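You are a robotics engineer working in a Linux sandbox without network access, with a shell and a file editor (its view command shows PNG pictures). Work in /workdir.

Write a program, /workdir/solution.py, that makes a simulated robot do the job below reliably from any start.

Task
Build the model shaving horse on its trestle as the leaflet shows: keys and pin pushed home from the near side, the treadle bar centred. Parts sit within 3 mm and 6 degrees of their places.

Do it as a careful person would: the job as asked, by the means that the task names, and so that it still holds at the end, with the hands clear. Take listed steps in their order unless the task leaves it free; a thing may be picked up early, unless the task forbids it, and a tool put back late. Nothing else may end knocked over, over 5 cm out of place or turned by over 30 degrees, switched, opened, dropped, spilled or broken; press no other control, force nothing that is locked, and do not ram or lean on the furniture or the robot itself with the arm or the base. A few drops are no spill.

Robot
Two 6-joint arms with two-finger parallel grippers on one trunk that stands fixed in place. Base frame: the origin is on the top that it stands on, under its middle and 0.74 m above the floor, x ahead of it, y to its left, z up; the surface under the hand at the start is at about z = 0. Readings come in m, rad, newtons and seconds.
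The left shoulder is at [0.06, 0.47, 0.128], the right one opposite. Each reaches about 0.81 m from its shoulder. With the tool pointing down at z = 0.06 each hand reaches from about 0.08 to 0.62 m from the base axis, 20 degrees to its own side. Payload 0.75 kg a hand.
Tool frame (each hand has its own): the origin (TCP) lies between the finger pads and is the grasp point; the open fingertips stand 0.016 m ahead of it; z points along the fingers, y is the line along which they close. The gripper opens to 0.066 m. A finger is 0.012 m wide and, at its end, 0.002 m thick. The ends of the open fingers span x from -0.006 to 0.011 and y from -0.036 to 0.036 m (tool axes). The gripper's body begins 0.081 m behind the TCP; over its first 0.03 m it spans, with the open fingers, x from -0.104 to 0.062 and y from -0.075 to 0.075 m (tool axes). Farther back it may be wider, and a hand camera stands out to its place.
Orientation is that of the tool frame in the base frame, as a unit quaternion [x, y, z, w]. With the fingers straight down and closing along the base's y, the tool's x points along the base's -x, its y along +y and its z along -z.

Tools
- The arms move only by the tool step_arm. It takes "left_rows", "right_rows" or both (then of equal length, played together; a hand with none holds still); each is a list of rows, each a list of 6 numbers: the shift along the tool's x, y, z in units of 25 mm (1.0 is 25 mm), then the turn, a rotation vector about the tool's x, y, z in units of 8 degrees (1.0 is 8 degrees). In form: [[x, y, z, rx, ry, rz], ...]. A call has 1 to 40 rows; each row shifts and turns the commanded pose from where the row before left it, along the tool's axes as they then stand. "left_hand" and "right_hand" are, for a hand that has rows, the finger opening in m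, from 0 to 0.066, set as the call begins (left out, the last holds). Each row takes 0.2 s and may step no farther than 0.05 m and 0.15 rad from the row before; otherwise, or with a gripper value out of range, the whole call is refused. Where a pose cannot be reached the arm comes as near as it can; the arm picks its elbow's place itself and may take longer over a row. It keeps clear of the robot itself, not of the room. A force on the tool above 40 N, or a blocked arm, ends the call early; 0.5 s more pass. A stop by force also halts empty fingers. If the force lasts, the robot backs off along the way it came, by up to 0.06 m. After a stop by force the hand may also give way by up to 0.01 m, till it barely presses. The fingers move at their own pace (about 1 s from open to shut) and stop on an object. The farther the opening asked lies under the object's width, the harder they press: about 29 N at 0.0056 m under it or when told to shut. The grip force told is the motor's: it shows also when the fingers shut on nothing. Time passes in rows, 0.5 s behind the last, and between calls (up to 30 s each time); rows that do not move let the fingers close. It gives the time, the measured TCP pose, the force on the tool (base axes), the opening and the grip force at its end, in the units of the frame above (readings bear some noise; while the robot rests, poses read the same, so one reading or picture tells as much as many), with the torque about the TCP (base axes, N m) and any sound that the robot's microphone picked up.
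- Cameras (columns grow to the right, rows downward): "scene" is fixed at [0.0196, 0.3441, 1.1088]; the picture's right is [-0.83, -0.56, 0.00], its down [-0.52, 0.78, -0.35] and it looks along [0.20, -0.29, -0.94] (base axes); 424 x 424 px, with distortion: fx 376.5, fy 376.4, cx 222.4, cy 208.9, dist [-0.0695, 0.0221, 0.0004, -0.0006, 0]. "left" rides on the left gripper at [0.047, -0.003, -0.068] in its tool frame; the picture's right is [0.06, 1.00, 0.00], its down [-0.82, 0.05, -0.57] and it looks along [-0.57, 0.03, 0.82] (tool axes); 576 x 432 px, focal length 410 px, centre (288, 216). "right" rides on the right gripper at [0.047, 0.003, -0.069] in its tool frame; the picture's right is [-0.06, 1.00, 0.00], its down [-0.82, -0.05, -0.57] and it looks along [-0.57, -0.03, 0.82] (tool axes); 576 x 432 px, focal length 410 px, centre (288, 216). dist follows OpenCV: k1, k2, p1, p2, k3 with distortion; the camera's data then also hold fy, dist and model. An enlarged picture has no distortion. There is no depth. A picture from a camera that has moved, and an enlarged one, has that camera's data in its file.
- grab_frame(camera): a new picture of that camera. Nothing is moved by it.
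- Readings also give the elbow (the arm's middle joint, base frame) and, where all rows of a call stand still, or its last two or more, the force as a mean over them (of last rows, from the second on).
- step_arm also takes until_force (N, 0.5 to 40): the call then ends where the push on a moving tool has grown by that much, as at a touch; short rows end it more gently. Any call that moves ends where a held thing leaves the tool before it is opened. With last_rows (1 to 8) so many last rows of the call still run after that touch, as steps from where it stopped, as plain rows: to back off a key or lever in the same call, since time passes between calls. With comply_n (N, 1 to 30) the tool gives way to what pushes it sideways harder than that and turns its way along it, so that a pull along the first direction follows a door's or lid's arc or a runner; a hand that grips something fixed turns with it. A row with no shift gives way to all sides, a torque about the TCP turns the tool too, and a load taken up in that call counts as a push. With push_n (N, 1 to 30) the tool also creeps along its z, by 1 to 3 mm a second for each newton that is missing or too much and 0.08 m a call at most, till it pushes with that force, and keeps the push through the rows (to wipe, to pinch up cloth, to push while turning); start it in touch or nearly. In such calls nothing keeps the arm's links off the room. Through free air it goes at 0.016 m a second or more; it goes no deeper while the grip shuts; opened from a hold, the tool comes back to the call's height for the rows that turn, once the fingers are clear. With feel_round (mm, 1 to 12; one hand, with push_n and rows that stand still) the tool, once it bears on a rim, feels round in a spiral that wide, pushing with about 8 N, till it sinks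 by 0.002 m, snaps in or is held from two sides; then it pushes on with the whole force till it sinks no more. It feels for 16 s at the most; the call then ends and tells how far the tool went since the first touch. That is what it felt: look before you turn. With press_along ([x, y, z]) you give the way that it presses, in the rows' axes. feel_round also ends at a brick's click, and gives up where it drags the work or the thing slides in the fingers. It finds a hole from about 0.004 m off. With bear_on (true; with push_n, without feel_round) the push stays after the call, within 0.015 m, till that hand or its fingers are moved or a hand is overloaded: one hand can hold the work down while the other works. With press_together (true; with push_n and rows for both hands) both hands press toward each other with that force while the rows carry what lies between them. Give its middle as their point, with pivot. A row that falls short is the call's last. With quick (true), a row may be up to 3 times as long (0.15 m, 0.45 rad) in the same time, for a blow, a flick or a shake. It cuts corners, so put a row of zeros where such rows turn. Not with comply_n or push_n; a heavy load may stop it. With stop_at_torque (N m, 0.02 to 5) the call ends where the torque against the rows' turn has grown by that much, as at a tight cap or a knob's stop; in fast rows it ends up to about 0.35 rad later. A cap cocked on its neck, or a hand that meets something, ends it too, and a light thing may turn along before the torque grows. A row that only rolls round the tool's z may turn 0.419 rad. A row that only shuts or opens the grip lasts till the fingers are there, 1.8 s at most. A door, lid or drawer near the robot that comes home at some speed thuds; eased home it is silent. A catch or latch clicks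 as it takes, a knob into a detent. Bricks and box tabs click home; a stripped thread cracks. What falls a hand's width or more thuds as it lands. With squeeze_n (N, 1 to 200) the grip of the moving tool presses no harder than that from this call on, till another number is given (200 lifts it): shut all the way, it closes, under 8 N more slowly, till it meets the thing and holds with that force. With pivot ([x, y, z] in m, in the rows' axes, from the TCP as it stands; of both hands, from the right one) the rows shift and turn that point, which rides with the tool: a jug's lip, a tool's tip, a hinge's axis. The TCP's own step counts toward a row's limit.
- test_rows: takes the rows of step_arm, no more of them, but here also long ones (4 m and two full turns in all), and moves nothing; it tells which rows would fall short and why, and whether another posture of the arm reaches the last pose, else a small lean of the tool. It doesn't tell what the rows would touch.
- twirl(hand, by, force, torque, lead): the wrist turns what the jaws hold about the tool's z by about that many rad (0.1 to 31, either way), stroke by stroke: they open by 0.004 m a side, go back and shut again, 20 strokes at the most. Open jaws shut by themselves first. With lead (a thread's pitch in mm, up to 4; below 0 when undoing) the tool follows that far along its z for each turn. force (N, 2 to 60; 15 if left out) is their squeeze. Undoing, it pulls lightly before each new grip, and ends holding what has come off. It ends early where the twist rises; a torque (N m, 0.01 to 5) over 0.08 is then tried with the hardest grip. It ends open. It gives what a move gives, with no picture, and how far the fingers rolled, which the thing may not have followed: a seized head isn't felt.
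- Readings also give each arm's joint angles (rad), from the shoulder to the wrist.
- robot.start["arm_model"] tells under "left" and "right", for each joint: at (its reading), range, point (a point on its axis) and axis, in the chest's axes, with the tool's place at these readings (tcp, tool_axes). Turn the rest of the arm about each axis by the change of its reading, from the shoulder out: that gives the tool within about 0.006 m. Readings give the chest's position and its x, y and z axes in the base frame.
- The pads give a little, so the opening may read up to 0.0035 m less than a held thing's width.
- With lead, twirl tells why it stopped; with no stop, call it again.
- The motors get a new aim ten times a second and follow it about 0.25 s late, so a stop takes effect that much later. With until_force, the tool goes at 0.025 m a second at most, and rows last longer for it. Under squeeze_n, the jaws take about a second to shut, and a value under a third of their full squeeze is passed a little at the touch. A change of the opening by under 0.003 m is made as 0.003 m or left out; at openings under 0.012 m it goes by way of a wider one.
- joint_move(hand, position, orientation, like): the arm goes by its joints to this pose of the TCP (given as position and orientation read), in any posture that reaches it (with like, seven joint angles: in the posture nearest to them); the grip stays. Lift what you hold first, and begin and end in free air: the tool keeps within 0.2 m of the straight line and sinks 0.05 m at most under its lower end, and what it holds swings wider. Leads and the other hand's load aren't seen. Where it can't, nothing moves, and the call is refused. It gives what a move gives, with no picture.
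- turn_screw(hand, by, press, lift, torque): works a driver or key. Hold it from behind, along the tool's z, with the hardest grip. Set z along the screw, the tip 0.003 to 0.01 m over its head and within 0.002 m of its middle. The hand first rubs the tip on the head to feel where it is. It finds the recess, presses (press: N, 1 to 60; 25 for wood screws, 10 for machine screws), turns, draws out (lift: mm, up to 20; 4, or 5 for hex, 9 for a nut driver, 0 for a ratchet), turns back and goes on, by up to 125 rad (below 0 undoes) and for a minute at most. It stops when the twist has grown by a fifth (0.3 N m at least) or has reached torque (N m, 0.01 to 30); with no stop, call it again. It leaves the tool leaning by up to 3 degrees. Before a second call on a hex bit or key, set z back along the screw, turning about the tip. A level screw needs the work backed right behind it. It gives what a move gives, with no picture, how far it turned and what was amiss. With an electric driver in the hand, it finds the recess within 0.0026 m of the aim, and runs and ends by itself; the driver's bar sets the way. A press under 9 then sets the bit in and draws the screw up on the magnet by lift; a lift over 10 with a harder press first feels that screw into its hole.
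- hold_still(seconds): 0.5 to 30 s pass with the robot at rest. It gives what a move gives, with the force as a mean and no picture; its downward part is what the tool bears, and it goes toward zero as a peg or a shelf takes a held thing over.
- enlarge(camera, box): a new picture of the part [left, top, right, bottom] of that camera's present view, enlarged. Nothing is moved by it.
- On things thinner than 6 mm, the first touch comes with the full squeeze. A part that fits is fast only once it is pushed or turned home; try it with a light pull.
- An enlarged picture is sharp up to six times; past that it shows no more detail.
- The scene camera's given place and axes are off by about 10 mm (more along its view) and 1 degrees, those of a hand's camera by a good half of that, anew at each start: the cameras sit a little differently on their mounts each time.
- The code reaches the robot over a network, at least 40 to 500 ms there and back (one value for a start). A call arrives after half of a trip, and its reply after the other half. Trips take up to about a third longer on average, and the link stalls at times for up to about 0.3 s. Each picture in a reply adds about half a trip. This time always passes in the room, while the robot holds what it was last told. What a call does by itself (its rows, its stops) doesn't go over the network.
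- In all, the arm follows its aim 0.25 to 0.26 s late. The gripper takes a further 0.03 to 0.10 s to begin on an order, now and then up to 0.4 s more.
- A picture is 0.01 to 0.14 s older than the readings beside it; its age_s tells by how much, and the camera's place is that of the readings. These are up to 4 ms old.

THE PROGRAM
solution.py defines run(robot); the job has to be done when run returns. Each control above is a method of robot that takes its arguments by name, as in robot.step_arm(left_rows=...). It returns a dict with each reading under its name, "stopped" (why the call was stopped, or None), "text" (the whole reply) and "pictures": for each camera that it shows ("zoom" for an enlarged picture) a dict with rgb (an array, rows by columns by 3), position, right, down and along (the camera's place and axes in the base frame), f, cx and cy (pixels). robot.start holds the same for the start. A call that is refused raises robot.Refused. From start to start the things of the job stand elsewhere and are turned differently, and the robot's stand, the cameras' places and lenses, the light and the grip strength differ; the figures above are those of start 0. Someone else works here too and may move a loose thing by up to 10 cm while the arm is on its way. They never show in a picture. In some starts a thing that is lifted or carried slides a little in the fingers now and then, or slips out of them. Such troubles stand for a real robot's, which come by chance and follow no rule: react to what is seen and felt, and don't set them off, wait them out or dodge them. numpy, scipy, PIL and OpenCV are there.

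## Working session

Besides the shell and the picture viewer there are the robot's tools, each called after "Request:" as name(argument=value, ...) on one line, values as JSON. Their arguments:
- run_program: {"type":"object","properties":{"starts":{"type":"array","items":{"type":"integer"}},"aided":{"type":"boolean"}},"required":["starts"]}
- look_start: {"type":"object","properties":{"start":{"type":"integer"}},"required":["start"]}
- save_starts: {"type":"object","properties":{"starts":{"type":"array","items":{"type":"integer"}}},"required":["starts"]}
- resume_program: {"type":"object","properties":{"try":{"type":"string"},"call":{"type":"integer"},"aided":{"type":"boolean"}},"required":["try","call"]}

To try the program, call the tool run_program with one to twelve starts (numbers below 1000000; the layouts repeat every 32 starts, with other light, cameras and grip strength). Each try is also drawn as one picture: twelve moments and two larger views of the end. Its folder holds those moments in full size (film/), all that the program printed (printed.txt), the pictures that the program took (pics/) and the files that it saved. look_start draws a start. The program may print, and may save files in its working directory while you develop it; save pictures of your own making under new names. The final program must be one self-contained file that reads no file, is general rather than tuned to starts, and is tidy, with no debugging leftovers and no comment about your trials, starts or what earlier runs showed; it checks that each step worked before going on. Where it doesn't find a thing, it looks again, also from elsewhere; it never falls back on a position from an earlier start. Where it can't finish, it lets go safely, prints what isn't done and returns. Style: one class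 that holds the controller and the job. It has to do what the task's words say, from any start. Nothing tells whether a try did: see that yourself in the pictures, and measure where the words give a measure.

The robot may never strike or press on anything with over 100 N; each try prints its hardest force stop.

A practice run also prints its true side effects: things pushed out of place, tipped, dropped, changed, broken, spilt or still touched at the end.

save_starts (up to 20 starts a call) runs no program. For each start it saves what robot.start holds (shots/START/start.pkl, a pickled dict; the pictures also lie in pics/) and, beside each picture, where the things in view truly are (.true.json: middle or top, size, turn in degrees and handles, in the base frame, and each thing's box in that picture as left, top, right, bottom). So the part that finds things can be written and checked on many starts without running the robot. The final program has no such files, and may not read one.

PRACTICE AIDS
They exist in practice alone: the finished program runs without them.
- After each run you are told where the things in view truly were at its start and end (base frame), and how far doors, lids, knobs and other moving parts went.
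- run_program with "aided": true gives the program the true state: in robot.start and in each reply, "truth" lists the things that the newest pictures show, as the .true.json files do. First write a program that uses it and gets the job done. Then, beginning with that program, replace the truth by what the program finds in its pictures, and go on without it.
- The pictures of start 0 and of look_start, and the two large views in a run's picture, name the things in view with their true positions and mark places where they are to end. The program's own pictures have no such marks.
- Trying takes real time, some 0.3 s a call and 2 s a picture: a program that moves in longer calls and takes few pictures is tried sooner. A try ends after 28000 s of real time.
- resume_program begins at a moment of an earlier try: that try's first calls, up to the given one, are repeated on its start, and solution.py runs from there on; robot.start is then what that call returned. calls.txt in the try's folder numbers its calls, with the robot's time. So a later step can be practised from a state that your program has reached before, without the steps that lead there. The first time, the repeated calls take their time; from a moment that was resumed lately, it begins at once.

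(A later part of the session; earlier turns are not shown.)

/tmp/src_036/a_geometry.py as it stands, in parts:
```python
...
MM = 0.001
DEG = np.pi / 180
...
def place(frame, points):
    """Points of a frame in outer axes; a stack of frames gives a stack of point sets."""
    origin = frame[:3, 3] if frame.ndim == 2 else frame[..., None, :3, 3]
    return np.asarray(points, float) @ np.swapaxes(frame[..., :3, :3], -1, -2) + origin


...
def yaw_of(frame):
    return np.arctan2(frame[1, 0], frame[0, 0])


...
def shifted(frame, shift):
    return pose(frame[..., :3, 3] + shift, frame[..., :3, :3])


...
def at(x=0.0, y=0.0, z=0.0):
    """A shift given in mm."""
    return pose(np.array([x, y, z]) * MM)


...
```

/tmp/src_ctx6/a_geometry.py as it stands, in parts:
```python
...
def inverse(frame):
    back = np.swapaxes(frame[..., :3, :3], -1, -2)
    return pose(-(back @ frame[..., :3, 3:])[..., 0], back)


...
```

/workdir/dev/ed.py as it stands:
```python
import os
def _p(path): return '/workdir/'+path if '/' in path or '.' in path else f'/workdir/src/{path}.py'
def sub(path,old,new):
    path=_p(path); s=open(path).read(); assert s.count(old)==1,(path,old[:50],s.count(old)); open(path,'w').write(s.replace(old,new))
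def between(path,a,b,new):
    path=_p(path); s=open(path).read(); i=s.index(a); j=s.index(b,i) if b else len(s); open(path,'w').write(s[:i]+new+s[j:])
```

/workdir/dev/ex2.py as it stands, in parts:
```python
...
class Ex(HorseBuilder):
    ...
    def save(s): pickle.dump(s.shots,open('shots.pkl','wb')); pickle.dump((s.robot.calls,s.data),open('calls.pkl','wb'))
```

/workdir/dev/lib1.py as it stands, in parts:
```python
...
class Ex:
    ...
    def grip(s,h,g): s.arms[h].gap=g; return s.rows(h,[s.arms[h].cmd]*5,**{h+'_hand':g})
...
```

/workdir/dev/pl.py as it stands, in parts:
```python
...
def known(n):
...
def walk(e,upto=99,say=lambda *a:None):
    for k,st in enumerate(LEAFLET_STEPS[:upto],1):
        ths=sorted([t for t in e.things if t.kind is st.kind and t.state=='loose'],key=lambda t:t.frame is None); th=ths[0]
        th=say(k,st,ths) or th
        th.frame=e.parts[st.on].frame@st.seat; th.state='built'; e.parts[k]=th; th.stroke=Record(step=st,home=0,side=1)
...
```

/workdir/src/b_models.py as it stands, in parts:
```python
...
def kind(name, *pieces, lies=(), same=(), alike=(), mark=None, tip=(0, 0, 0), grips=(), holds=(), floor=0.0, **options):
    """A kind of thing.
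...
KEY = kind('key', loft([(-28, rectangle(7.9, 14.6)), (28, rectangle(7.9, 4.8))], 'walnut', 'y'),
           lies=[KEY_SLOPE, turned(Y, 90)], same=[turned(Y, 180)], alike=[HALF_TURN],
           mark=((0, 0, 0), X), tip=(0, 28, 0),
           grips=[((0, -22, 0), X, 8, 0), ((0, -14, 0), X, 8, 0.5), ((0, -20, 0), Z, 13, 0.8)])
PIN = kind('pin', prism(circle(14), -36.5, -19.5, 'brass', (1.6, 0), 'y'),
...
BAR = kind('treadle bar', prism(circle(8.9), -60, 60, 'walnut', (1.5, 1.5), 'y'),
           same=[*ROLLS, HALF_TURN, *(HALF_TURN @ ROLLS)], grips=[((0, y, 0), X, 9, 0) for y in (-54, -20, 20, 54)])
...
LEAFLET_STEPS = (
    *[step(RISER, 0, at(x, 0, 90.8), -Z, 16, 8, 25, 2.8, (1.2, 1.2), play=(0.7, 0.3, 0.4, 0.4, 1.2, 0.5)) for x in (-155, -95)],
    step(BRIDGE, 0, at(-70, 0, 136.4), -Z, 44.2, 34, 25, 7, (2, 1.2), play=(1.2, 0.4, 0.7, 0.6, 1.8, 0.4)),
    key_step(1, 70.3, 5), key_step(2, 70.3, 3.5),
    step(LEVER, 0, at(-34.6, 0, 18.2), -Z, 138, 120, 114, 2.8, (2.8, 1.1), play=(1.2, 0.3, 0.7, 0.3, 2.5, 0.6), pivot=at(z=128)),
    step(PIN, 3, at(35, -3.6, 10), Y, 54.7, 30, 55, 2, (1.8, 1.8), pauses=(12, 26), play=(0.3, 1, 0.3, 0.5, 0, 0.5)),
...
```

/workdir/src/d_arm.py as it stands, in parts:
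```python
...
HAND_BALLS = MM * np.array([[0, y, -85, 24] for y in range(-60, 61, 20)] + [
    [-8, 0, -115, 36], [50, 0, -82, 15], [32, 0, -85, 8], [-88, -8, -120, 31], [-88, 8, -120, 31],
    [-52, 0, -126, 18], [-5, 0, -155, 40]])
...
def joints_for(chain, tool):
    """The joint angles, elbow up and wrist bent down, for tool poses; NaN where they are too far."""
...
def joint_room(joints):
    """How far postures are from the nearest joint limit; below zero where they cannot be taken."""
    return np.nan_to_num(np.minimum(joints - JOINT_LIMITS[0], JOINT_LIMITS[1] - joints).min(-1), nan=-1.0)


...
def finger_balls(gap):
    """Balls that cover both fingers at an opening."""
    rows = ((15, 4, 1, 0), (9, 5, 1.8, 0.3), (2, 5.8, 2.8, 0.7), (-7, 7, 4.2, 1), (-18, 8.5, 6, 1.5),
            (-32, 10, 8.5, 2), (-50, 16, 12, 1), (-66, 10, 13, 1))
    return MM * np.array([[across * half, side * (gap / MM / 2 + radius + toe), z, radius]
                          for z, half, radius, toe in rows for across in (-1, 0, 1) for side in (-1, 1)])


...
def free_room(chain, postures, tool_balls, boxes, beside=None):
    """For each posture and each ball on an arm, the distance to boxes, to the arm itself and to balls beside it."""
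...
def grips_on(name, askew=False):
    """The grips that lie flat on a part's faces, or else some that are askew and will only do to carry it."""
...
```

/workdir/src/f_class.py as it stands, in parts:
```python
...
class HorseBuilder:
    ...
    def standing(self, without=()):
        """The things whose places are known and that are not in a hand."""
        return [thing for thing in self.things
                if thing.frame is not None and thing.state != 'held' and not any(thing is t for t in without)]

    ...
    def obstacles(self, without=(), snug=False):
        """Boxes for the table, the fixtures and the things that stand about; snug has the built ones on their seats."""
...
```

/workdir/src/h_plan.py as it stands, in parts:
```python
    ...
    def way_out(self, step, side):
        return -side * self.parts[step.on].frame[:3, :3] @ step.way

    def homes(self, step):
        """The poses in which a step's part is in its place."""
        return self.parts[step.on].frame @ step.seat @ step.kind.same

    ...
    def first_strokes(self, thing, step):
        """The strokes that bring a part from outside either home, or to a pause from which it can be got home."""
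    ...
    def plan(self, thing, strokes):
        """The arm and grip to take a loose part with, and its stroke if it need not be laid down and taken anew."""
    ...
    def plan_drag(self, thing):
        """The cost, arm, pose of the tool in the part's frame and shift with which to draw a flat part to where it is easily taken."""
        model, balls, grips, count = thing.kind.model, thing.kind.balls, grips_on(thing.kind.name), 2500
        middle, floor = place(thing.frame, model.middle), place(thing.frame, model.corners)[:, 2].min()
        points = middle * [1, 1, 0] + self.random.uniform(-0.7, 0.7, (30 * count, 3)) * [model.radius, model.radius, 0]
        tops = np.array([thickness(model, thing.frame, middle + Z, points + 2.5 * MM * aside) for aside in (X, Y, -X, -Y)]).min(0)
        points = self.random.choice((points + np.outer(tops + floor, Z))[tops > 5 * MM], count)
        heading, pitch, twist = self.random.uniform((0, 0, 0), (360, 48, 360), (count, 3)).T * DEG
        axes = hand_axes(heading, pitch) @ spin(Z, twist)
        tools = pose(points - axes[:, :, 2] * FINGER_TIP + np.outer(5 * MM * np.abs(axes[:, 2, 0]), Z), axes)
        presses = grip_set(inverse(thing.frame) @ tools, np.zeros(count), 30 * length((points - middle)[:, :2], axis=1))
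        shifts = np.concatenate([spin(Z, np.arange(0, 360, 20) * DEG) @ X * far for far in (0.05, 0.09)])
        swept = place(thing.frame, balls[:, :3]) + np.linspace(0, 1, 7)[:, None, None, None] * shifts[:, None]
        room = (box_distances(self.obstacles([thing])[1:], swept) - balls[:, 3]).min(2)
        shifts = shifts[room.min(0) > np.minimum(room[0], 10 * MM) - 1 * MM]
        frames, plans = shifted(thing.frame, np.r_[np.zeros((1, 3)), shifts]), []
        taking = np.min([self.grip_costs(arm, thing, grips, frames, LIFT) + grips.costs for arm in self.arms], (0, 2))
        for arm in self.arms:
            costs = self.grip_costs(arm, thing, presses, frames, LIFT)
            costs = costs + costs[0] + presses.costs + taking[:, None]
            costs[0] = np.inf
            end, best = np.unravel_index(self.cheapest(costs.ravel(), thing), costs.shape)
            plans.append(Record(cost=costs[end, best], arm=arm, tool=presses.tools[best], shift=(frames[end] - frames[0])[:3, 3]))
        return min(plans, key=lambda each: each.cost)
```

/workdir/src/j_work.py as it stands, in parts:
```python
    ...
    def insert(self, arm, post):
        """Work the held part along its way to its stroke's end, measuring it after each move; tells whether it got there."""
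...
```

```bash
cd /workdir && cat src/g_survey.py; cat dev/pl.py dev/why.py; cat /tmp/d.py
```

```text
    # ------------------------------------------------------------ getting to know the arms and the room

    def find_mount(self, arm, views):
        """Measure where a camera sits from the open fingers: they stay put in its pictures, and never show the table."""
        view = changed(views[0], tone=np.mean([each.tone for each in views], 0), frame=arm.mount, blockers=[], balls=None)
        model, gains = fingers(WIDE_OPEN), 0.5 - np.max([stuff_shares(each, arm.table)['table'] for each in views], 0)
        shift = breed(lambda shift: gains[sketch(view, model, pose(shift)) > 0].sum(),
                      self.random.normal(0, 7 * MM, (200, 3)), [3 * MM] * 3, self.random)
        hand = body(model, np.eye(4), changed(lens_freedom(view, 5 * MM, 0.6 * DEG), amounts=np.r_[shift / (5 * MM), 0, 0, 0]))
        arm.mount = inverse(best_fit([view], [hand]).frames[0]) @ arm.mount

    def sight_trestle(self, view, frame, count):
        """Measure where a view's camera is with regard to the trestle, which is near a pose; tells how well."""
        loose = lens_freedom(view, 10 * MM, 2.5 * DEG)
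        result = best_fit([view], [body(TRESTLE.model, frame, loose)], count=count)
        seen = inverse(result.frames[0]) @ view.frame
        covariance = loose.basis @ inverse(result.information) @ loose.basis.T + np.diag([0.7 * MM] * 3 + [0.2 * DEG] * 3) ** 2
        return Record(view=view, camera=seen, hits=result.hits.sum(), share=result.shares[0],
                      weights=np.linalg.cholesky(inverse(covariance)).T)

    def calibrate(self, sightings):
        """Fit both arms' small errors, and the trestle's place, to where the cameras were seen to be."""
        spreads = np.repeat([3 * MM, 1.5 * DEG, 1.5 * DEG, 1.5 * DEG, 3 * MM, 2 * DEG], 3)
        start = self.trestle.frame

        def misses(values):
            self.trestle.frame = nudged(start, np.array([*values[:2] * 0.05, 0, 0, 0, values[2] * 0.2]))
            parts = [values]
            for arm, errors in zip(self.arms, values[3:].reshape(2, -1) * spreads):
                arm.chain = changed(arm.drawn, base=nudged(arm.drawn.base, errors[:6]), offsets=errors[6:12],
                                    flange=nudged(at(x=3.3), errors[12:]))
                own = [each for each in sightings if each.view.arm is arm]
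                if own:
                    cameras = tool_at(arm.chain, np.array([each.view.joints for each in own])) @ arm.mount
                    twists = twist_between(cameras, self.trestle.frame @ np.array([each.camera for each in own]))
                    parts += [each.weights @ twist for each, twist in zip(own, twists)]
            return np.concatenate(parts)

        return misses(least_squares(misses, np.zeros(39), loss='soft_l1', f_scale=2, max_nfev=30).x)[39:]

    def find_walls(self, views):
        """Take the walls to stand where the table is last seen."""
        for view in views:
            ground = ground_points(view)
            on_table = ~grown(stuff_shares(view, view.arm.table)['table'] < 0.8, 4)
            ground = ground[grown(on_table, 4) & (length(ground - view.frame[:3, 3], axis=2) < 0.65)]
            if len(ground) > 1000:
                self.walls = np.maximum(self.walls, np.percentile(ground[:, :2], 99.9, axis=0))

    def solids(self, without=()):
        """The models and poses of the things that stand about or are held."""
        loads = [(arm.load, self.tool(arm) @ arm.grip) for arm in self.arms if arm.load]
        return ([(thing.kind.model, thing.frame) for thing in self.standing(without)]
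                + [(thing.kind.model, frame) for thing, frame in loads if not any(thing is each for each in without)])

    def resting_poses(self, kind, point):
        """The ways in which a thing can rest at a point, on the table or on a holder that stands there."""
        height = 0.0
        for holder in self.standing():
            if kind.name in holder.kind.holds and np.all(np.abs(place(inverse(holder.frame), point)[:2])
                                                    < holder.kind.model.corners.max(0)[:2] + 10 * MM):
                height = holder.kind.floor
        return [shifted(rest, np.r_[point[:2], height]) for rest in kind.rests]

    def clearest(self, thing, views, frame, count):
        """The numbers of the views that show most of a thing at a pose."""
        others = self.solids([thing])
        sizes = [len(visible_edges(view, thing.kind.model, frame, others).points) for view in views]
        return [k for k in np.argsort(sizes)[::-1][:count] if sizes[k] >= 0.4 * max(sizes)]

    def identify(self, thing, views, frame):
        """Fit a thing, and the poses of it that look alike, to some views."""
        model, others = thing.kind.model, self.solids([thing])
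        best = None
        for tilt, count in ((2 * DEG, 1), (15 * DEG, 3)):
            for start in look_alikes(thing.kind, frame):
                views = [changed(view, freedoms=[lens_freedom(view, 1 * MM, 0.15 * DEG)]) for view in views]
                loose = resting_freedom(model, start, 3 * MM, 4 * DEG, 1 * MM + 0.5 * tilt * model.radius, tilt)
                result = best_fit(views, [body(model, start, loose)], others, count=count)
                if best is None or result.merit > best.merit * (1 + tilt):
                    best = result
            if best.shares[0] > 0.62 or model.radius > 0.07:
                break
        return best

    def signs(self, views, thing, without=()):
        """The evidence for a thing in views, where nothing else that is known, but for some things, is in the way."""
        limits = np.array([NEAR_RIGHT_CORNER, self.walls + (9 if thing.kind is LEAFLET else -2 * MM)])
        return [evidence(view, thing.kind.model, self.solids([thing, *without]), limits) for view in views]

    def find_leaflet(self, views):
        frame = cover_colour(views, self.signs(views, self.things[1]), LEAFLET.model, self.random)
        frame = frame if frame[0, 1] > 0 else frame @ HALF_TURN
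        loose = resting_freedom(LEAFLET.model, frame, 6 * MM, 1.5 * DEG)
        self.things[1].frame = best_fit(views, [body(LEAFLET.model, frame, loose)], self.solids()).frames[0]

    def learn_arms(self, views, close_views):
        """Calibrate both arms against the trestle, which is known only roughly; tells whether that worked."""
        ways = look_alikes(TRESTLE, self.trestle.frame)
        trials = [[self.sight_trestle(view, frame, 5) for view in close_views] for frame in ways]
        best = np.argmax([sum(each.hits * each.share ** 2 for each in trial) for trial in trials])
        self.trestle.frame, sightings = ways[best], trials[best]
        for count in (3, 1, 0):
            sightings = [each for each in sightings if each.share > 0.7 and each.hits > 150]
            while sightings:
                misses = length(self.calibrate(sightings).reshape(-1, 6), axis=1)
                if misses.max() < 5:
                    break
                del sightings[misses.argmax()]
            if count:
                sightings = [self.sight_trestle(self.placed(view), self.trestle.frame, count) for view in views + close_views]
        return all(sum(each.view.arm is arm for each in sightings) >= 4 for arm in self.arms)

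    def find(self, thing, views):
        """Search views for a thing whose place is not known; tells whether it was found."""
        kind, guesses = thing.kind, []
        signs = self.signs(views, thing)
        if kind is LEVER:
            guesses += [(1.0, holder.frame @ at(x, 0, 8)) for holder in self.standing() if holder.kind is BLOCK for x in (-60, 60)]
        for view, sign in zip(views, signs):
            for point in patches_of(view, sign, kind) if view.frame[2, 2] < -0.85 else ():
                guesses += [best_outline(view, sign, kind.model, frame, kind.model.radius)
                            for frame in self.resting_poses(kind, point)]
        best, tried = 0.2, []
        for score, frame in sorted(guesses, key=lambda guess: -guess[0]):
            if score < 0.1 or len(tried) == 5 or any(gap_between(frame, other)[0] < 5 * MM for other in tried):
                continue
            if box_distances(self.fixtures(), place(frame, kind.model.middle)) < 0:
                continue
            tried.append(frame)
            chosen = self.clearest(thing, views, frame, 3)
            result = self.identify(thing, [views[k] for k in chosen], frame)
            merit = result.shares[0] * (score + agreement([(views[k], signs[k]) for k in chosen], kind.model, result.frames[0])) / 2
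            if merit > best:
                best, thing.frame = merit, result.frames[0]
        return best > 0.2

    def survey(self, arm, places):
        """Views straight down on some places of the table."""
        return [self.look(arm) for x, y in places if self.watch(arm, np.array([x, y, 0]), 80 * DEG, 0.42)]

    def tour(self, scatter=0.0):
        """Views of the whole table."""
        views = []
        for arm in self.arms:
            places = np.multiply(SURVEY_PLACES, [1, -arm.side]) + self.random.normal(0, scatter, (len(SURVEY_PLACES), 2))
            views += self.survey(arm, places)
            self.park(arm)
        return views

    def explore(self):
        """Get to know the cameras, the arms, the room and the kit; tells whether the trestle was found."""
        for arm in self.arms:
            self.park(arm)
        for attempt in range(3):
            views = self.tour(0.03 * attempt)
            for arm in self.arms:
                own = [view for view in views if view.arm is arm]
                arm.table = table_colour(own)
                self.find_mount(arm, own)
            views = [self.placed(view) for view in views]
            self.trestle.frame = cover_colour(views, self.signs(views, self.trestle), TRESTLE.model, self.random)
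            close_views = []
            for arm in self.arms:
                for dip, distance, swing, roll, aside in TRESTLE_VIEWS:
                    point = place(self.trestle.frame, TRESTLE.model.middle) - arm.side * aside * Y
                    if self.watch(arm, point, dip * DEG, distance, [swing * DEG], roll * DEG):
                        close_views.append(self.look(arm))
                self.park(arm)
            if self.learn_arms(views, close_views):
                views = [self.placed(view) for view in views + close_views]
                self.find_walls(views)
                self.find_leaflet(views)
                self.find_kit(views)
                return True
        return False

    def find_kit(self, views):
        """Find the parts and their holders in views, and in some more if any are missed."""
        if not all([self.find(thing, views) for thing in self.things[2:]]):
            views = views + self.tour(0.05)
            for thing in self.things[2:]:
                if thing.frame is None:
                    self.find(thing, views)
        self.unexplored = []

    def find_trestle(self):
        """Measure anew where the trestle stands, with all that is on it; tells whether it was recognised."""
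        before, riders = self.trestle.frame, [thing for thing in self.things if thing.state in ('built', 'started')]
        views = []
        for arm in self.arms:
            self.park(self.other(arm))
            if not arm.load and self.watch(arm, place(before, TRESTLE.model.middle), 60 * DEG, 0.42):
                views.append(self.look(arm))
        for attempt in range(2 * bool(views)):
            start = cover_colour(views, self.signs(views, self.trestle, riders), TRESTLE.model, self.random) if attempt else before
            start = start if start[:3, 0] @ before[:3, 0] > 0 else start @ HALF_TURN
            loose = resting_freedom(TRESTLE.model, start, 10 * MM, 3 * DEG)
            bodies = [body(thing.kind.model, start @ inverse(before) @ thing.frame, loose) for thing in self.built]
            result = best_fit([self.unsure(view, 0.6) for view in views], bodies, self.solids(riders), count=5)
            if result.share > 0.58:
                for thing in riders:
                    thing.frame = result.frames[0] @ inverse(before) @ thing.frame
                return True
        return False

    def nearest_arm(self, point):
        return self.arms[int(point[1] < 0)]

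    def search(self, thing):
        """Look for a thing round where it was, and then all over the table; tells whether it was found."""
        last, thing.frame, thing.state = thing.frame, None, 'loose'
        if last is not None:
            arm = self.nearest_arm(last[:3, 3])
            self.park(self.other(arm))
            if self.find(thing, self.survey(arm, last[:2, 3] + [[0, 0.04], [0, -0.04]])):
                return True
            self.park(arm)
        return any(self.find(thing, self.tour(scatter)) for scatter in (0.03, 0.06))

    def inspect(self, thing):
        """Measure a loose part from close by and see which way round it is; tells whether it is still there."""
        kind = thing.kind
        middle = place(thing.frame, kind.model.middle)
        arm = self.nearest_arm(middle)
        self.park(self.other(arm))
        if not self.watch(arm, middle, 65 * DEG, 0.2 + kind.model.radius, subject=thing):
            return True
        view = self.look(arm, middle, 1.3 * kind.model.radius + 20 * MM)
        results = sorted((self.locate(thing, view, frame) for frame in look_alikes(kind, thing.frame)), key=lambda each: -each.merit)
        if not results[0].there:
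            return False
        thing.frame = results[0].frames[0]
        if kind.mark and (kind is not KEY or results[1].merit > 0.7 * results[0].merit):
            self.read_mark(arm, thing)
        return True

    def read_mark(self, arm, thing):
        """See which way round a part is: a key by its taper, a tenon by the side on which its hole is countersunk."""
        kind, mark = thing.kind, at(*thing.kind.mark[0])
        point, axis = (thing.frame @ mark)[:3, 3], thing.frame[:3, :3] @ kind.mark[1]
        swing = np.arctan2(axis[1], axis[0]) - self.heading(arm, point)
        if not self.watch(arm, point, (30 if abs(axis[2]) < 0.7 else 70) * DEG, 0.19, [swing, swing + np.pi], subject=thing):
            return
        view, frames = self.look(arm, point, 30 * MM), look_alikes(kind, thing.frame)
        results = [best_fit([view], [body(kind.model, frame, freedom(point, 3 * MM, 1.5 * DEG))], self.solids([thing]))
                   for frame in frames]
        best = np.argmax([result.merit for result in results])
        if kind is not KEY:
            facing = int(place(inverse(frames[0]), view.frame[:3, 3])[1] > 0)
            face = results[best].frames[0] @ mark @ at(y=-7 if best == facing else 7)
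            best = facing if mouth_excess(view, face) > 1.7 * MM else 1 - facing
        thing.frame = frames[best]
"""Offline planner check on the true layouts: pl.py n..."""
from st import *
import json,time
NAMES={'trestle':TRESTLE,'leaflet':LEAFLET,'bridge':BRIDGE,'block':BLOCK,'rest':PIN_REST,'lever':LEVER,'board':SEAT,'head':HEAD,'pad':PAD,'riser':RISER,'bar':BAR,'pin':PIN,'key':KEY}
def truth_solids(T):
    out=[]
    for t in T:
        k=NAMES.get(t['name'].split()[-1])
        if k is None or (k is LEAFLET and t['centre'][1]<-0.5): continue
        R=spin(Z,t['yaw']*DEG)
        if k is KEY: R=R@KEY_SLOPE[:3,:3]
        if k is RISER and t['tilt']>20: R=R@spin(Y,np.pi/2)
        out.append((k,pose(np.array(t['centre'])-R@k.model.middle,R),t))
    return out
def known(n):
    start=pickle.load(open(f'/workdir/shots/{n}/start.pkl','rb')); th={}
    for c in ('scene','left','right'):
        for t in json.load(open(f'/workdir/shots/{n}/pics/000_{c}.true.json'))['things']: th[t['name']+str(t['centre'])]=t
    e=HorseBuilder(Record(start=start)); e.unexplored=[]; S=truth_solids(th.values()); e.walls=np.array([0.72,0.62])
    for t in e.things:
        c=[s for s in S if s[0] is t.kind]
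        if c: t.frame=c[0][1]; S=[s for s in S if s is not c[0]]
    T={t.kind.name:t for t in e.things}
    if T['lever'].frame is None: T['lever'].frame=T['slotted block'].frame@at(60,0,8)
    if T['leaflet'].frame is not None: e.walls[0]=T['leaflet'].frame[0,3]+0.11
    e.walls[0]=max(e.walls[0],max(t.frame[0,3] for t in e.standing())+0.06)
    return e
def walk(e,upto=99,say=lambda *a:None):
    for k,st in enumerate(LEAFLET_STEPS[:upto],1):
        ths=sorted([t for t in e.things if t.kind is st.kind and t.state=='loose'],key=lambda t:t.frame is None); th=ths[0]
        th=say(k,st,ths) or th
        th.frame=e.parts[st.on].frame@st.seat; th.state='built'; e.parts[k]=th; th.stroke=Record(step=st,home=0,side=1)
if __name__=='__main__':
  for n in map(int,sys.argv[1:]):
    e=known(n); o=[]; t0=time.time()
    def say(k,st,ths):
        ths=[t for t in ths if t.frame is not None]
        if not ths: return
        fin=e.first_strokes(ths[0],st); ps=[e.plan(t,fin) for t in ths]; i=np.argmin([p.cost for p in ps]); p,th=ps[i],ths[i]
        s=f"{k}{st.kind.name[:3]}:{p.arm.name[0]}{p.cost:.0f}"+('R' if p.stroke is None else '')
        g=min(x.costs.min() for x in fin)
        if g>7: s=f'**GOAL{g:.0f}'+s
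        if p.stroke is not None and p.stroke.end>0:
            th.stroke,th.depth=p.stroke,p.stroke.end; s+=f'[{p.stroke.side}'
            while th.depth>0:
                q=e.plan_onward(th,st); s+=f' {q.arm.name[0]}{q.stroke.end*1000:.0f}/{q.cost:.0f}'; th.depth=q.stroke.end
                if not np.isfinite(q.cost): s='**'+s; break
            s+=']'
        if not np.isfinite(p.cost): s='**'+s
        if p.cost>11 or '**' in s: o.append(s)
        return th
    walk(e,say=say)
    print(n,' '.join(o),f'{time.time()-t0:.0f}s',flush=True)
from pl import *
def why(e,thing,frames,lead,fitting=False,askews=(False,True)):
    for askew,arm in itertools.product(askews,e.arms):
        g=grips_on(thing.kind.name,askew); tools=(frames[:,None]@g.tools).reshape(-1,4,4); w=np.tile(g.widths,len(frames)); boxes=e.obstacles([thing],fitting)
        c=tools[:,2,2]<0.3; n=[len(c),c.sum()]
        c[c]=np.all(box_distances(boxes,place(tools[c],HAND_BALLS[[0,6,8,10],:3]))>0.018,-1); n.append(c.sum())
        tools,w=tools[c],w[c]
        if len(tools)==0: print(arm.name,askew,n); continue
        P,costs=e.ease(arm,np.stack([tools,tools@RETREAT,shifted(tools,lead),shifted(tools,lead/2)]),fitting)
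        n.append(('reach0',int((joint_room(P[0])>0.012).sum()))); ok=np.isfinite(costs); n.append(ok.sum())
        if ok.any():
            rooms=np.array([[free_room(arm.chain,P[s][i],np.r_[HAND_BALLS,finger_balls(opening_for(w[i]) if s<2 else w[i])],boxes,padding=6*MM) for s in range(4)] for i in np.flatnonzero(ok)[:400]])
            b=rooms.min(1).argmax(); n.append(('best room mm',rooms[b]/MM,'z',tools[np.flatnonzero(ok)[b]][:3,2],'q',P[0][np.flatnonzero(ok)[b]]))
        else:
            r=joint_room(P).min(0); b=r.argmax(); n.append(('best joint room',r[b],P[:,b],wrist_radius(P[:,b]),tools[b][:3,2]))
        print(arm.name,askew,*n)
if __name__=='__main__':
    for n,k in ((24,5),(25,11),(30,9),(27,8)):
        e=known(n); walk(e,k-1); st=LEAFLET_STEPS[k-1]; print('=====',n,st.kind.name,'trestle',e.trestle.frame[:2,3],yaw_of(e.trestle.frame)/DEG,'leaflet',e.things[1].frame[:2,3])
        for t in e.things:
            if t.kind is st.kind and t.state=='loose' and t.frame is not None:
                print('at',t.frame[:3,3],yaw_of(t.frame)/DEG)
                if n!=27: why(e,t,t.frame[None],LIFT)
                else:
                    for side in(1,-1):
                        for end in (0,.010,.041):
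                            print('side',side,'end',end); out=e.way_out(st,side); why(e,t,shifted(e.homes(st),out*end),out*(st.gate+STANDOFF-end)+HEADROOM if end>.02 else out*.01,True,(False,))
import sys; sys.path.insert(0,'/workdir/dev')
from pl import *
for n,k in ((24,5),(25,11),(30,9)):
    e=known(n); walk(e,k-1); st=LEAFLET_STEPS[k-1]
    for t in e.things:
        if t.kind is st.kind and t.state=='loose' and t.frame is not None:
            t0=time.time(); p=e.plan_drag(t); T=t.frame@p.tool; print(n,p.cost,p.arm.name,p.shift,T[:3,3],T[:3,2],T[:3,1],time.time()-t0, e.plan(t,e.first_strokes(t,st)).cost)
```

```bash
cd /workdir && python3 -c "
from PIL import Image
ims=[Image.open(f'shots/{n}/pics/000_scene.png').resize((636,636),Image.LANCZOS) for n in (24,27,30)]
m=Image.new('RGB',(636*3,636))
for i,im in enumerate(ims): m.paste(im,(636*i,0))
m.save('/tmp/m.png')"; cat > /tmp/e.py <<'E'
import sys; sys.path.insert(0,'/workdir/dev')
from pl import *
np.set_printoptions(precision=3,suppress=True)
for n in (24,27,30):
    e=known(n); print(n)
    for t in e.standing(): print('  ',t.kind.name,t.frame[:3,3],round(yaw_of(t.frame)/DEG))
E
OMP_NUM_THREADS=1 timeout 100 python3 /tmp/e.py
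```

```text
24
   trestle [ 0.29   0.052 -0.001] -93
   leaflet [ 0.534 -0.243  0.001] -87
   bridge [ 0.537  0.365 -0.   ] -98
   slotted block [0.34  0.397 0.   ] -90
   pin rest [ 0.222 -0.279  0.001] -75
   lever [0.34  0.337 0.007] -90
   seat [ 0.085 -0.248  0.   ] 21
   head [ 0.357 -0.331  0.   ] -139
   pad [0.152 0.102 0.001] -42
   riser [0.123 0.343 0.   ] -35
   riser [0.487 0.09  0.   ] -101
   treadle bar [ 0.211 -0.238  0.016] -75
   pin [ 0.197 -0.198  0.016] -75
   key [ 0.222 -0.279  0.017] -75
   key [ 0.227 -0.319  0.005] 19
27
   trestle [ 0.298  0.024 -0.001] -87
   leaflet [ 0.529 -0.075  0.001] -92
   bridge [ 0.288  0.362 -0.   ] -96
   slotted block [0.414 0.411 0.   ] -101
   pin rest [ 0.282 -0.305  0.001] -90
   lever [0.402 0.352 0.007] -101
   seat [ 0.447 -0.372  0.   ] 163
   head [ 0.391 -0.485  0.   ] -104
   pad [0.063 0.215 0.001] -114
   riser [0.605 0.177 0.   ] -4
   riser [0.112 0.108 0.   ] 23
   treadle bar [ 0.282 -0.263  0.016] -90
   pin [ 0.279 -0.221  0.016] -90
   key [ 0.128 -0.286  0.005] 155
   key [ 0.363 -0.393  0.005] -114
   key [ 0.268 -0.379  0.017] 53
30
   trestle [ 0.309 -0.029 -0.001] -88
   leaflet [ 0.566 -0.207  0.001] -86
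   bridge [ 0.271  0.356 -0.   ] -97
   slotted block [0.375 0.367 0.   ] -83
   pin rest [ 0.282 -0.355  0.001] -90
   lever [0.383 0.308 0.007] -83
   seat [ 0.45  -0.524  0.   ] 148
   head [ 0.037 -0.112  0.   ] 74
   pad [0.13  0.183 0.001] -169
   riser [0.455 0.19  0.   ] -161
   riser [0.529 0.219 0.   ] -60
   treadle bar [ 0.282 -0.313  0.016] -90
   pin [ 0.279 -0.271  0.016] -90
   key [ 0.39  -0.335  0.005] -18
   key [ 0.22  -0.384  0.005] 13
   key [ 0.289 -0.505  0.005] -128
```

View /tmp/m.png

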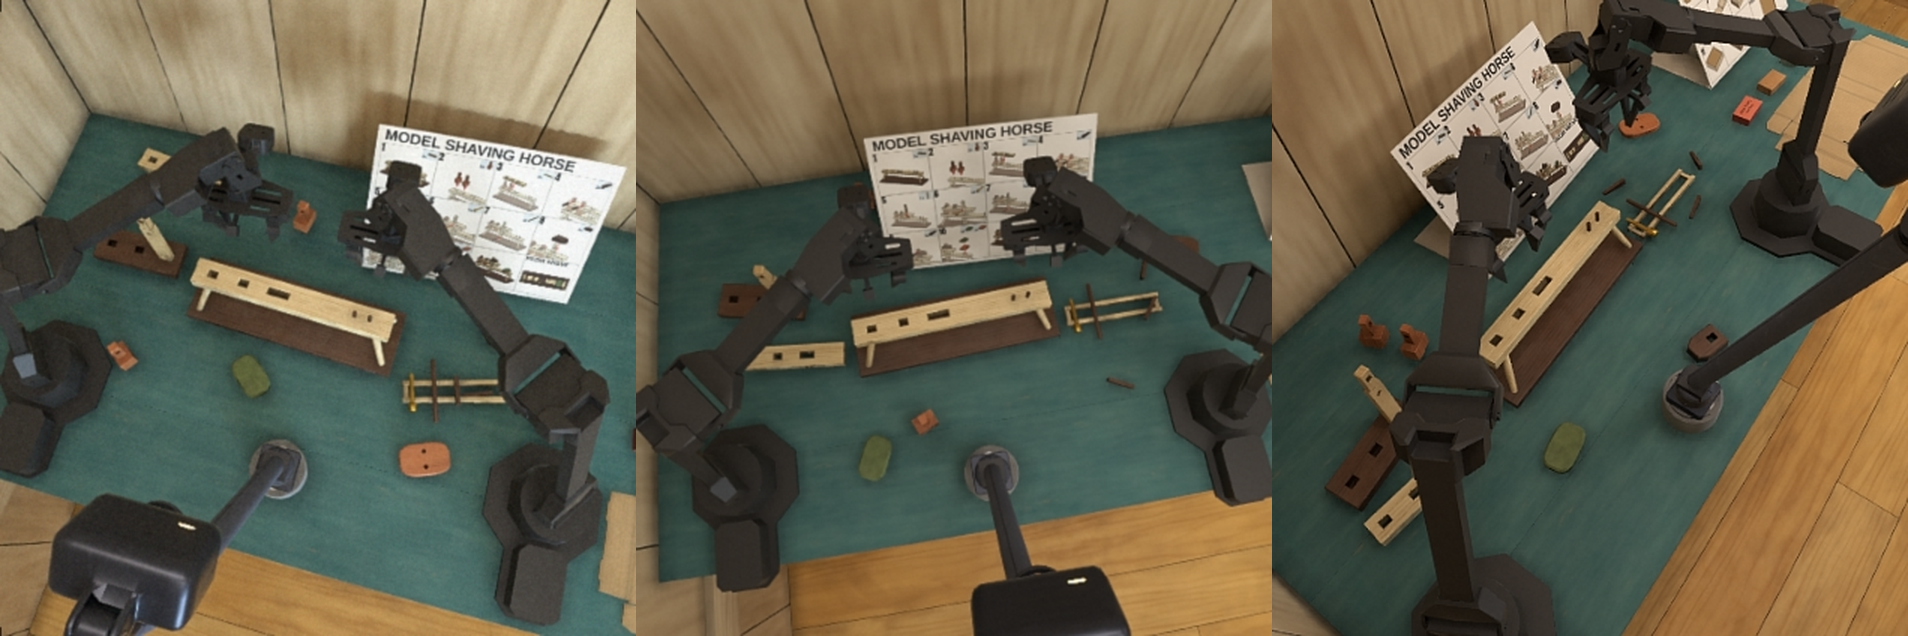

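```bash
cd /workdir && python3 - <<'E'
import sys; sys.path.insert(0,'dev')
from ed import *
sub('b_models',"((0, -20, 0), Z, 13, 0.8)])","((0, -20, 0), Z, 13, 0.8), ((0, 0, 0), Y, 56, 5)])")
sub('h_plan',"for far in (0.05, 0.09)])","for far in (0.05, 0.09, 0.14)])")
E
cat > /tmp/d.py <<'E'
import sys; sys.path.insert(0,'/workdir/dev')
from pl import *
np.set_printoptions(precision=3,suppress=True)
for n,k in ((24,10),(25,11),(30,9)):
    e=known(n)
    if n==24:
        keys=[t for t in e.things if t.kind is KEY]; keys[2].frame,keys[1].frame=keys[1].frame,keys[0].frame
    walk(e,k-1); st=LEAFLET_STEPS[k-1]
    for t in e.things:
        if t.kind is st.kind and t.state=='loose' and t.frame is not None:
            t0=time.time(); p=e.plan_drag(t); T=t.frame@p.tool; print(n,t.frame[:3,3],p.cost,p.arm.name,p.shift,T[:3,3],T[:3,2],T[:3,1],time.time()-t0)
            q=e.plan(t,e.first_strokes(t,st)); print('  plan',q.cost,q.grip.widths,(t.frame@q.grip.tools[0])[:3].T)
E
OMP_NUM_THREADS=1 timeout 500 python3 /tmp/d.py
```

```text
24 [ 0.227 -0.319  0.005] inf left [0. 0. 0.] [ 0.222 -0.308  0.022] [-0.132  0.414 -0.901] [-0.696  0.608  0.382] 1.5201799869537354
  plan 22.42230628686358 [0.057] [[ 0.957  0.29   0.002]
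 [ 0.289 -0.956  0.044]
 [ 0.015 -0.041 -0.999]
 [ 0.229 -0.317  0.022]]
25 [ 0.018 -0.32   0.   ] 2.7253634506277744 right [0.132 0.048 0.   ] [ 0.038 -0.307  0.03 ] [-0.52  -0.192 -0.832] [ 0.186  0.925 -0.33 ] 5.50294303894043
  plan inf [0.058] [[ 0.     0.     1.   ]
 [ 0.139  0.99   0.   ]
 [-0.99   0.139  0.   ]
 [ 0.018 -0.32   0.007]]
30 [ 0.037 -0.112  0.   ] 3.5843482118761623 right [ 0.107 -0.09   0.   ] [ 0.051 -0.14   0.036] [-0.471  0.492 -0.732] [-0.873 -0.144  0.466] 6.764675617218018
  plan inf [0.048] [[ 0.219  0.763 -0.609]
 [-0.961  0.276  0.   ]
 [ 0.168  0.585  0.793]
 [ 0.036 -0.116  0.011]]
```

```bash
cd /workdir && cat > /tmp/b.py <<'E'
import sys; sys.path.insert(0,'/workdir/dev')
from pl import *
np.set_printoptions(precision=3,suppress=True,linewidth=200)
e=known(int(sys.argv[1])); walk(e,7); st=LEAFLET_STEPS[7]; t=[x for x in e.things if x.kind is BAR][0]
g=grips_on(BAR.name); boxes=e.obstacles([t],True)
for arm in e.arms:
  for depth in (0,.01,.02,.031,-.01,-.02):
    fr=shifted(e.homes(st),e.way_out(st,1)*depth)
    tools=(fr[:,None]@g.tools).reshape(-1,4,4); tools=tools[tools[:,2,2]<0.3]
    loc=place(inverse(e.trestle.frame),np.zeros(3))
    ky=(inverse(e.trestle.frame)@tools)[:,1,3]
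    for side in (-1,1):
        T=tools[ky*side>0]; out=[]
        for ret in (0,20,40):
            P=joints_for(arm.chain,np.stack([T,T@at(z=-ret)])); ok=(joint_room(P)>0.012).all(0)
            if not ok.any(): out.append('none'); continue
            R=np.array([free_room(arm.chain,P[s][ok],np.r_[HAND_BALLS,finger_balls(.021)],boxes) for s in (0,1)])
            r=R.min((0,2)); b=r.argmax(); s,ball=np.unravel_index(R[:,b].argmin(),R[:,b].shape)
            out.append(f'{r[b]/MM:5.1f} st{s} ball{ball:2d} z{T[ok][b][:3,2]} n{(r>0.002).sum()}')
        print(arm.name,depth,side,*out)
E
OMP_NUM_THREADS=1 timeout 500 python3 /tmp/b.py 27
```

```text
left 0 -1   7.4 st0 ball19 z[ 0.406 -0.441 -0.8  ] n8  -6.1 st0 ball19 z[ 0.284 -0.469 -0.837] n0  -6.1 st0 ball19 z[ 0.284 -0.469 -0.837] n0
left 0 1   7.8 st0 ball25 z[-0.706 -0.037 -0.707] n60   7.8 st0 ball25 z[-0.706 -0.037 -0.707] n48   6.3 st0 ball22 z[-0.499 -0.026 -0.866] n32
left 0.01 -1  15.3 st0 ball25 z[ 0.416 -0.632 -0.653] n24   3.7 st0 ball19 z[ 0.284 -0.469 -0.837] n16   3.7 st0 ball19 z[ 0.284 -0.469 -0.837] n16
left 0.01 1  13.1 st0 ball19 z[-0.608 -0.032 -0.793] n28  12.1 st1 ball19 z[-0.608 -0.032 -0.793] n20   8.7 st1 ball19 z[-0.608 -0.032 -0.793] n20
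left 0.02 -1  13.6 st0 ball19 z[ 0.284 -0.469 -0.837] n24  13.5 st1 ball19 z[ 0.284 -0.469 -0.837] n8  13.6 st0 ball19 z[ 0.284 -0.469 -0.837] n8
left 0.02 1   7.2 st0 ball21 z[-0.608 -0.032 -0.793] n16   7.2 st0 ball21 z[-0.608 -0.032 -0.793] n12   7.2 st0 ball21 z[-0.608 -0.032 -0.793] n12
left 0.031 -1  24.6 st0 ball19 z[ 0.284 -0.469 -0.837] n40  10.0 st1 ball19 z[ 0.156 -0.488 -0.859] n24  11.8 st0 ball19 z[ 0.156 -0.488 -0.859] n16
left 0.031 1   9.5 st0 ball10 z[-0.706 -0.037 -0.707] n28   8.1 st1 ball10 z[-0.706 -0.037 -0.707] n20   1.0 st0 ball21 z[-0.697 -0.22  -0.683] n0
left -0.01 -1  -2.6 st0 ball19 z[ 0.406 -0.441 -0.8  ] n0  -2.6 st0 ball19 z[ 0.406 -0.441 -0.8  ] n0  -2.6 st0 ball19 z[ 0.406 -0.441 -0.8  ] n0
left -0.01 1  10.6 st0 ball19 z[-0.499 -0.026 -0.866] n68   7.7 st1 ball19 z[-0.499 -0.026 -0.866] n36   9.6 st1 ball19 z[-0.499 -0.026 -0.866] n20
left -0.02 -1   2.3 st0 ball19 z[ 0.531 -0.585 -0.612] n4   1.0 st0 ball19 z[ 0.531 -0.585 -0.612] n0  -6.9 st1 ball62 z[ 0.245  0.263 -0.933] n0
left -0.02 1  13.2 st0 ball21 z[-0.608 -0.032 -0.793] n40  13.2 st0 ball21 z[-0.608 -0.032 -0.793] n24  11.2 st1 ball19 z[-0.608 -0.032 -0.793] n28
right 0 -1  -2.5 st0 ball19 z[ 0.467  0.638 -0.612] n0  -2.5 st0 ball19 z[ 0.467  0.638 -0.612] n0  -5.7 st0 ball19 z[ 0.233  0.496 -0.837] n0
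right 0 1   4.8 st0 ball10 z[-0.531  0.585 -0.612] n16   2.2 st1 ball10 z[-0.637  0.528 -0.561] n4   1.2 st0 ball55 z[-0.531  0.585 -0.612] n0
right 0.01 -1   3.7 st0 ball19 z[ 0.233  0.496 -0.837] n8   3.7 st0 ball19 z[ 0.233  0.496 -0.837] n8   3.7 st0 ball19 z[ 0.233  0.496 -0.837] n8
right 0.01 1   4.1 st0 ball21 z[-0.531  0.585 -0.612] n8   4.1 st0 ball21 z[-0.531  0.585 -0.612] n8   3.5 st1 ball10 z[-0.531  0.585 -0.612] n8
right 0.02 -1   1.9 st0 ball19 z[ 0.104  0.502 -0.859] n0   1.9 st0 ball19 z[ 0.104  0.502 -0.859] n0   1.9 st0 ball19 z[ 0.104  0.502 -0.859] n0
right 0.02 1   1.9 st0 ball21 z[-0.531  0.585 -0.612] n0   1.9 st0 ball21 z[-0.531  0.585 -0.612] n0   1.9 st0 ball21 z[-0.531  0.585 -0.612] n0
right 0.031 -1  12.0 st0 ball19 z[ 0.104  0.502 -0.859] n24  12.0 st0 ball19 z[ 0.104  0.502 -0.859] n16  12.0 st0 ball19 z[ 0.104  0.502 -0.859] n16
right 0.031 1   3.5 st0 ball10 z[-0.637  0.528 -0.561] n4   1.8 st0 ball21 z[-0.531  0.585 -0.612] n0   1.8 st0 ball21 z[-0.531  0.585 -0.612] n0
right -0.01 -1  -7.3 st0 ball15 z[ 0.117  0.263 -0.958] n0  -7.3 st0 ball15 z[ 0.117  0.263 -0.958] n0  -8.3 st1 ball19 z[ 0.104  0.502 -0.859] n0
right -0.01 1   1.9 st0 ball21 z[-0.416  0.632 -0.653] n0   1.9 st0 ball21 z[-0.416  0.632 -0.653] n0   1.9 st0 ball21 z[-0.416  0.632 -0.653] n0
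right -0.02 -1  -6.6 st0 ball22 z[ 0.245  0.263 -0.933] n0  -6.6 st0 ball22 z[ 0.245  0.263 -0.933] n0  -6.9 st1 ball62 z[ 0.245  0.263 -0.933] n0
right -0.02 1   4.5 st0 ball19 z[-0.416  0.632 -0.653] n12   2.9 st0 ball21 z[-0.531  0.585 -0.612] n4   2.9 st0 ball21 z[-0.531  0.585 -0.612] n8
```

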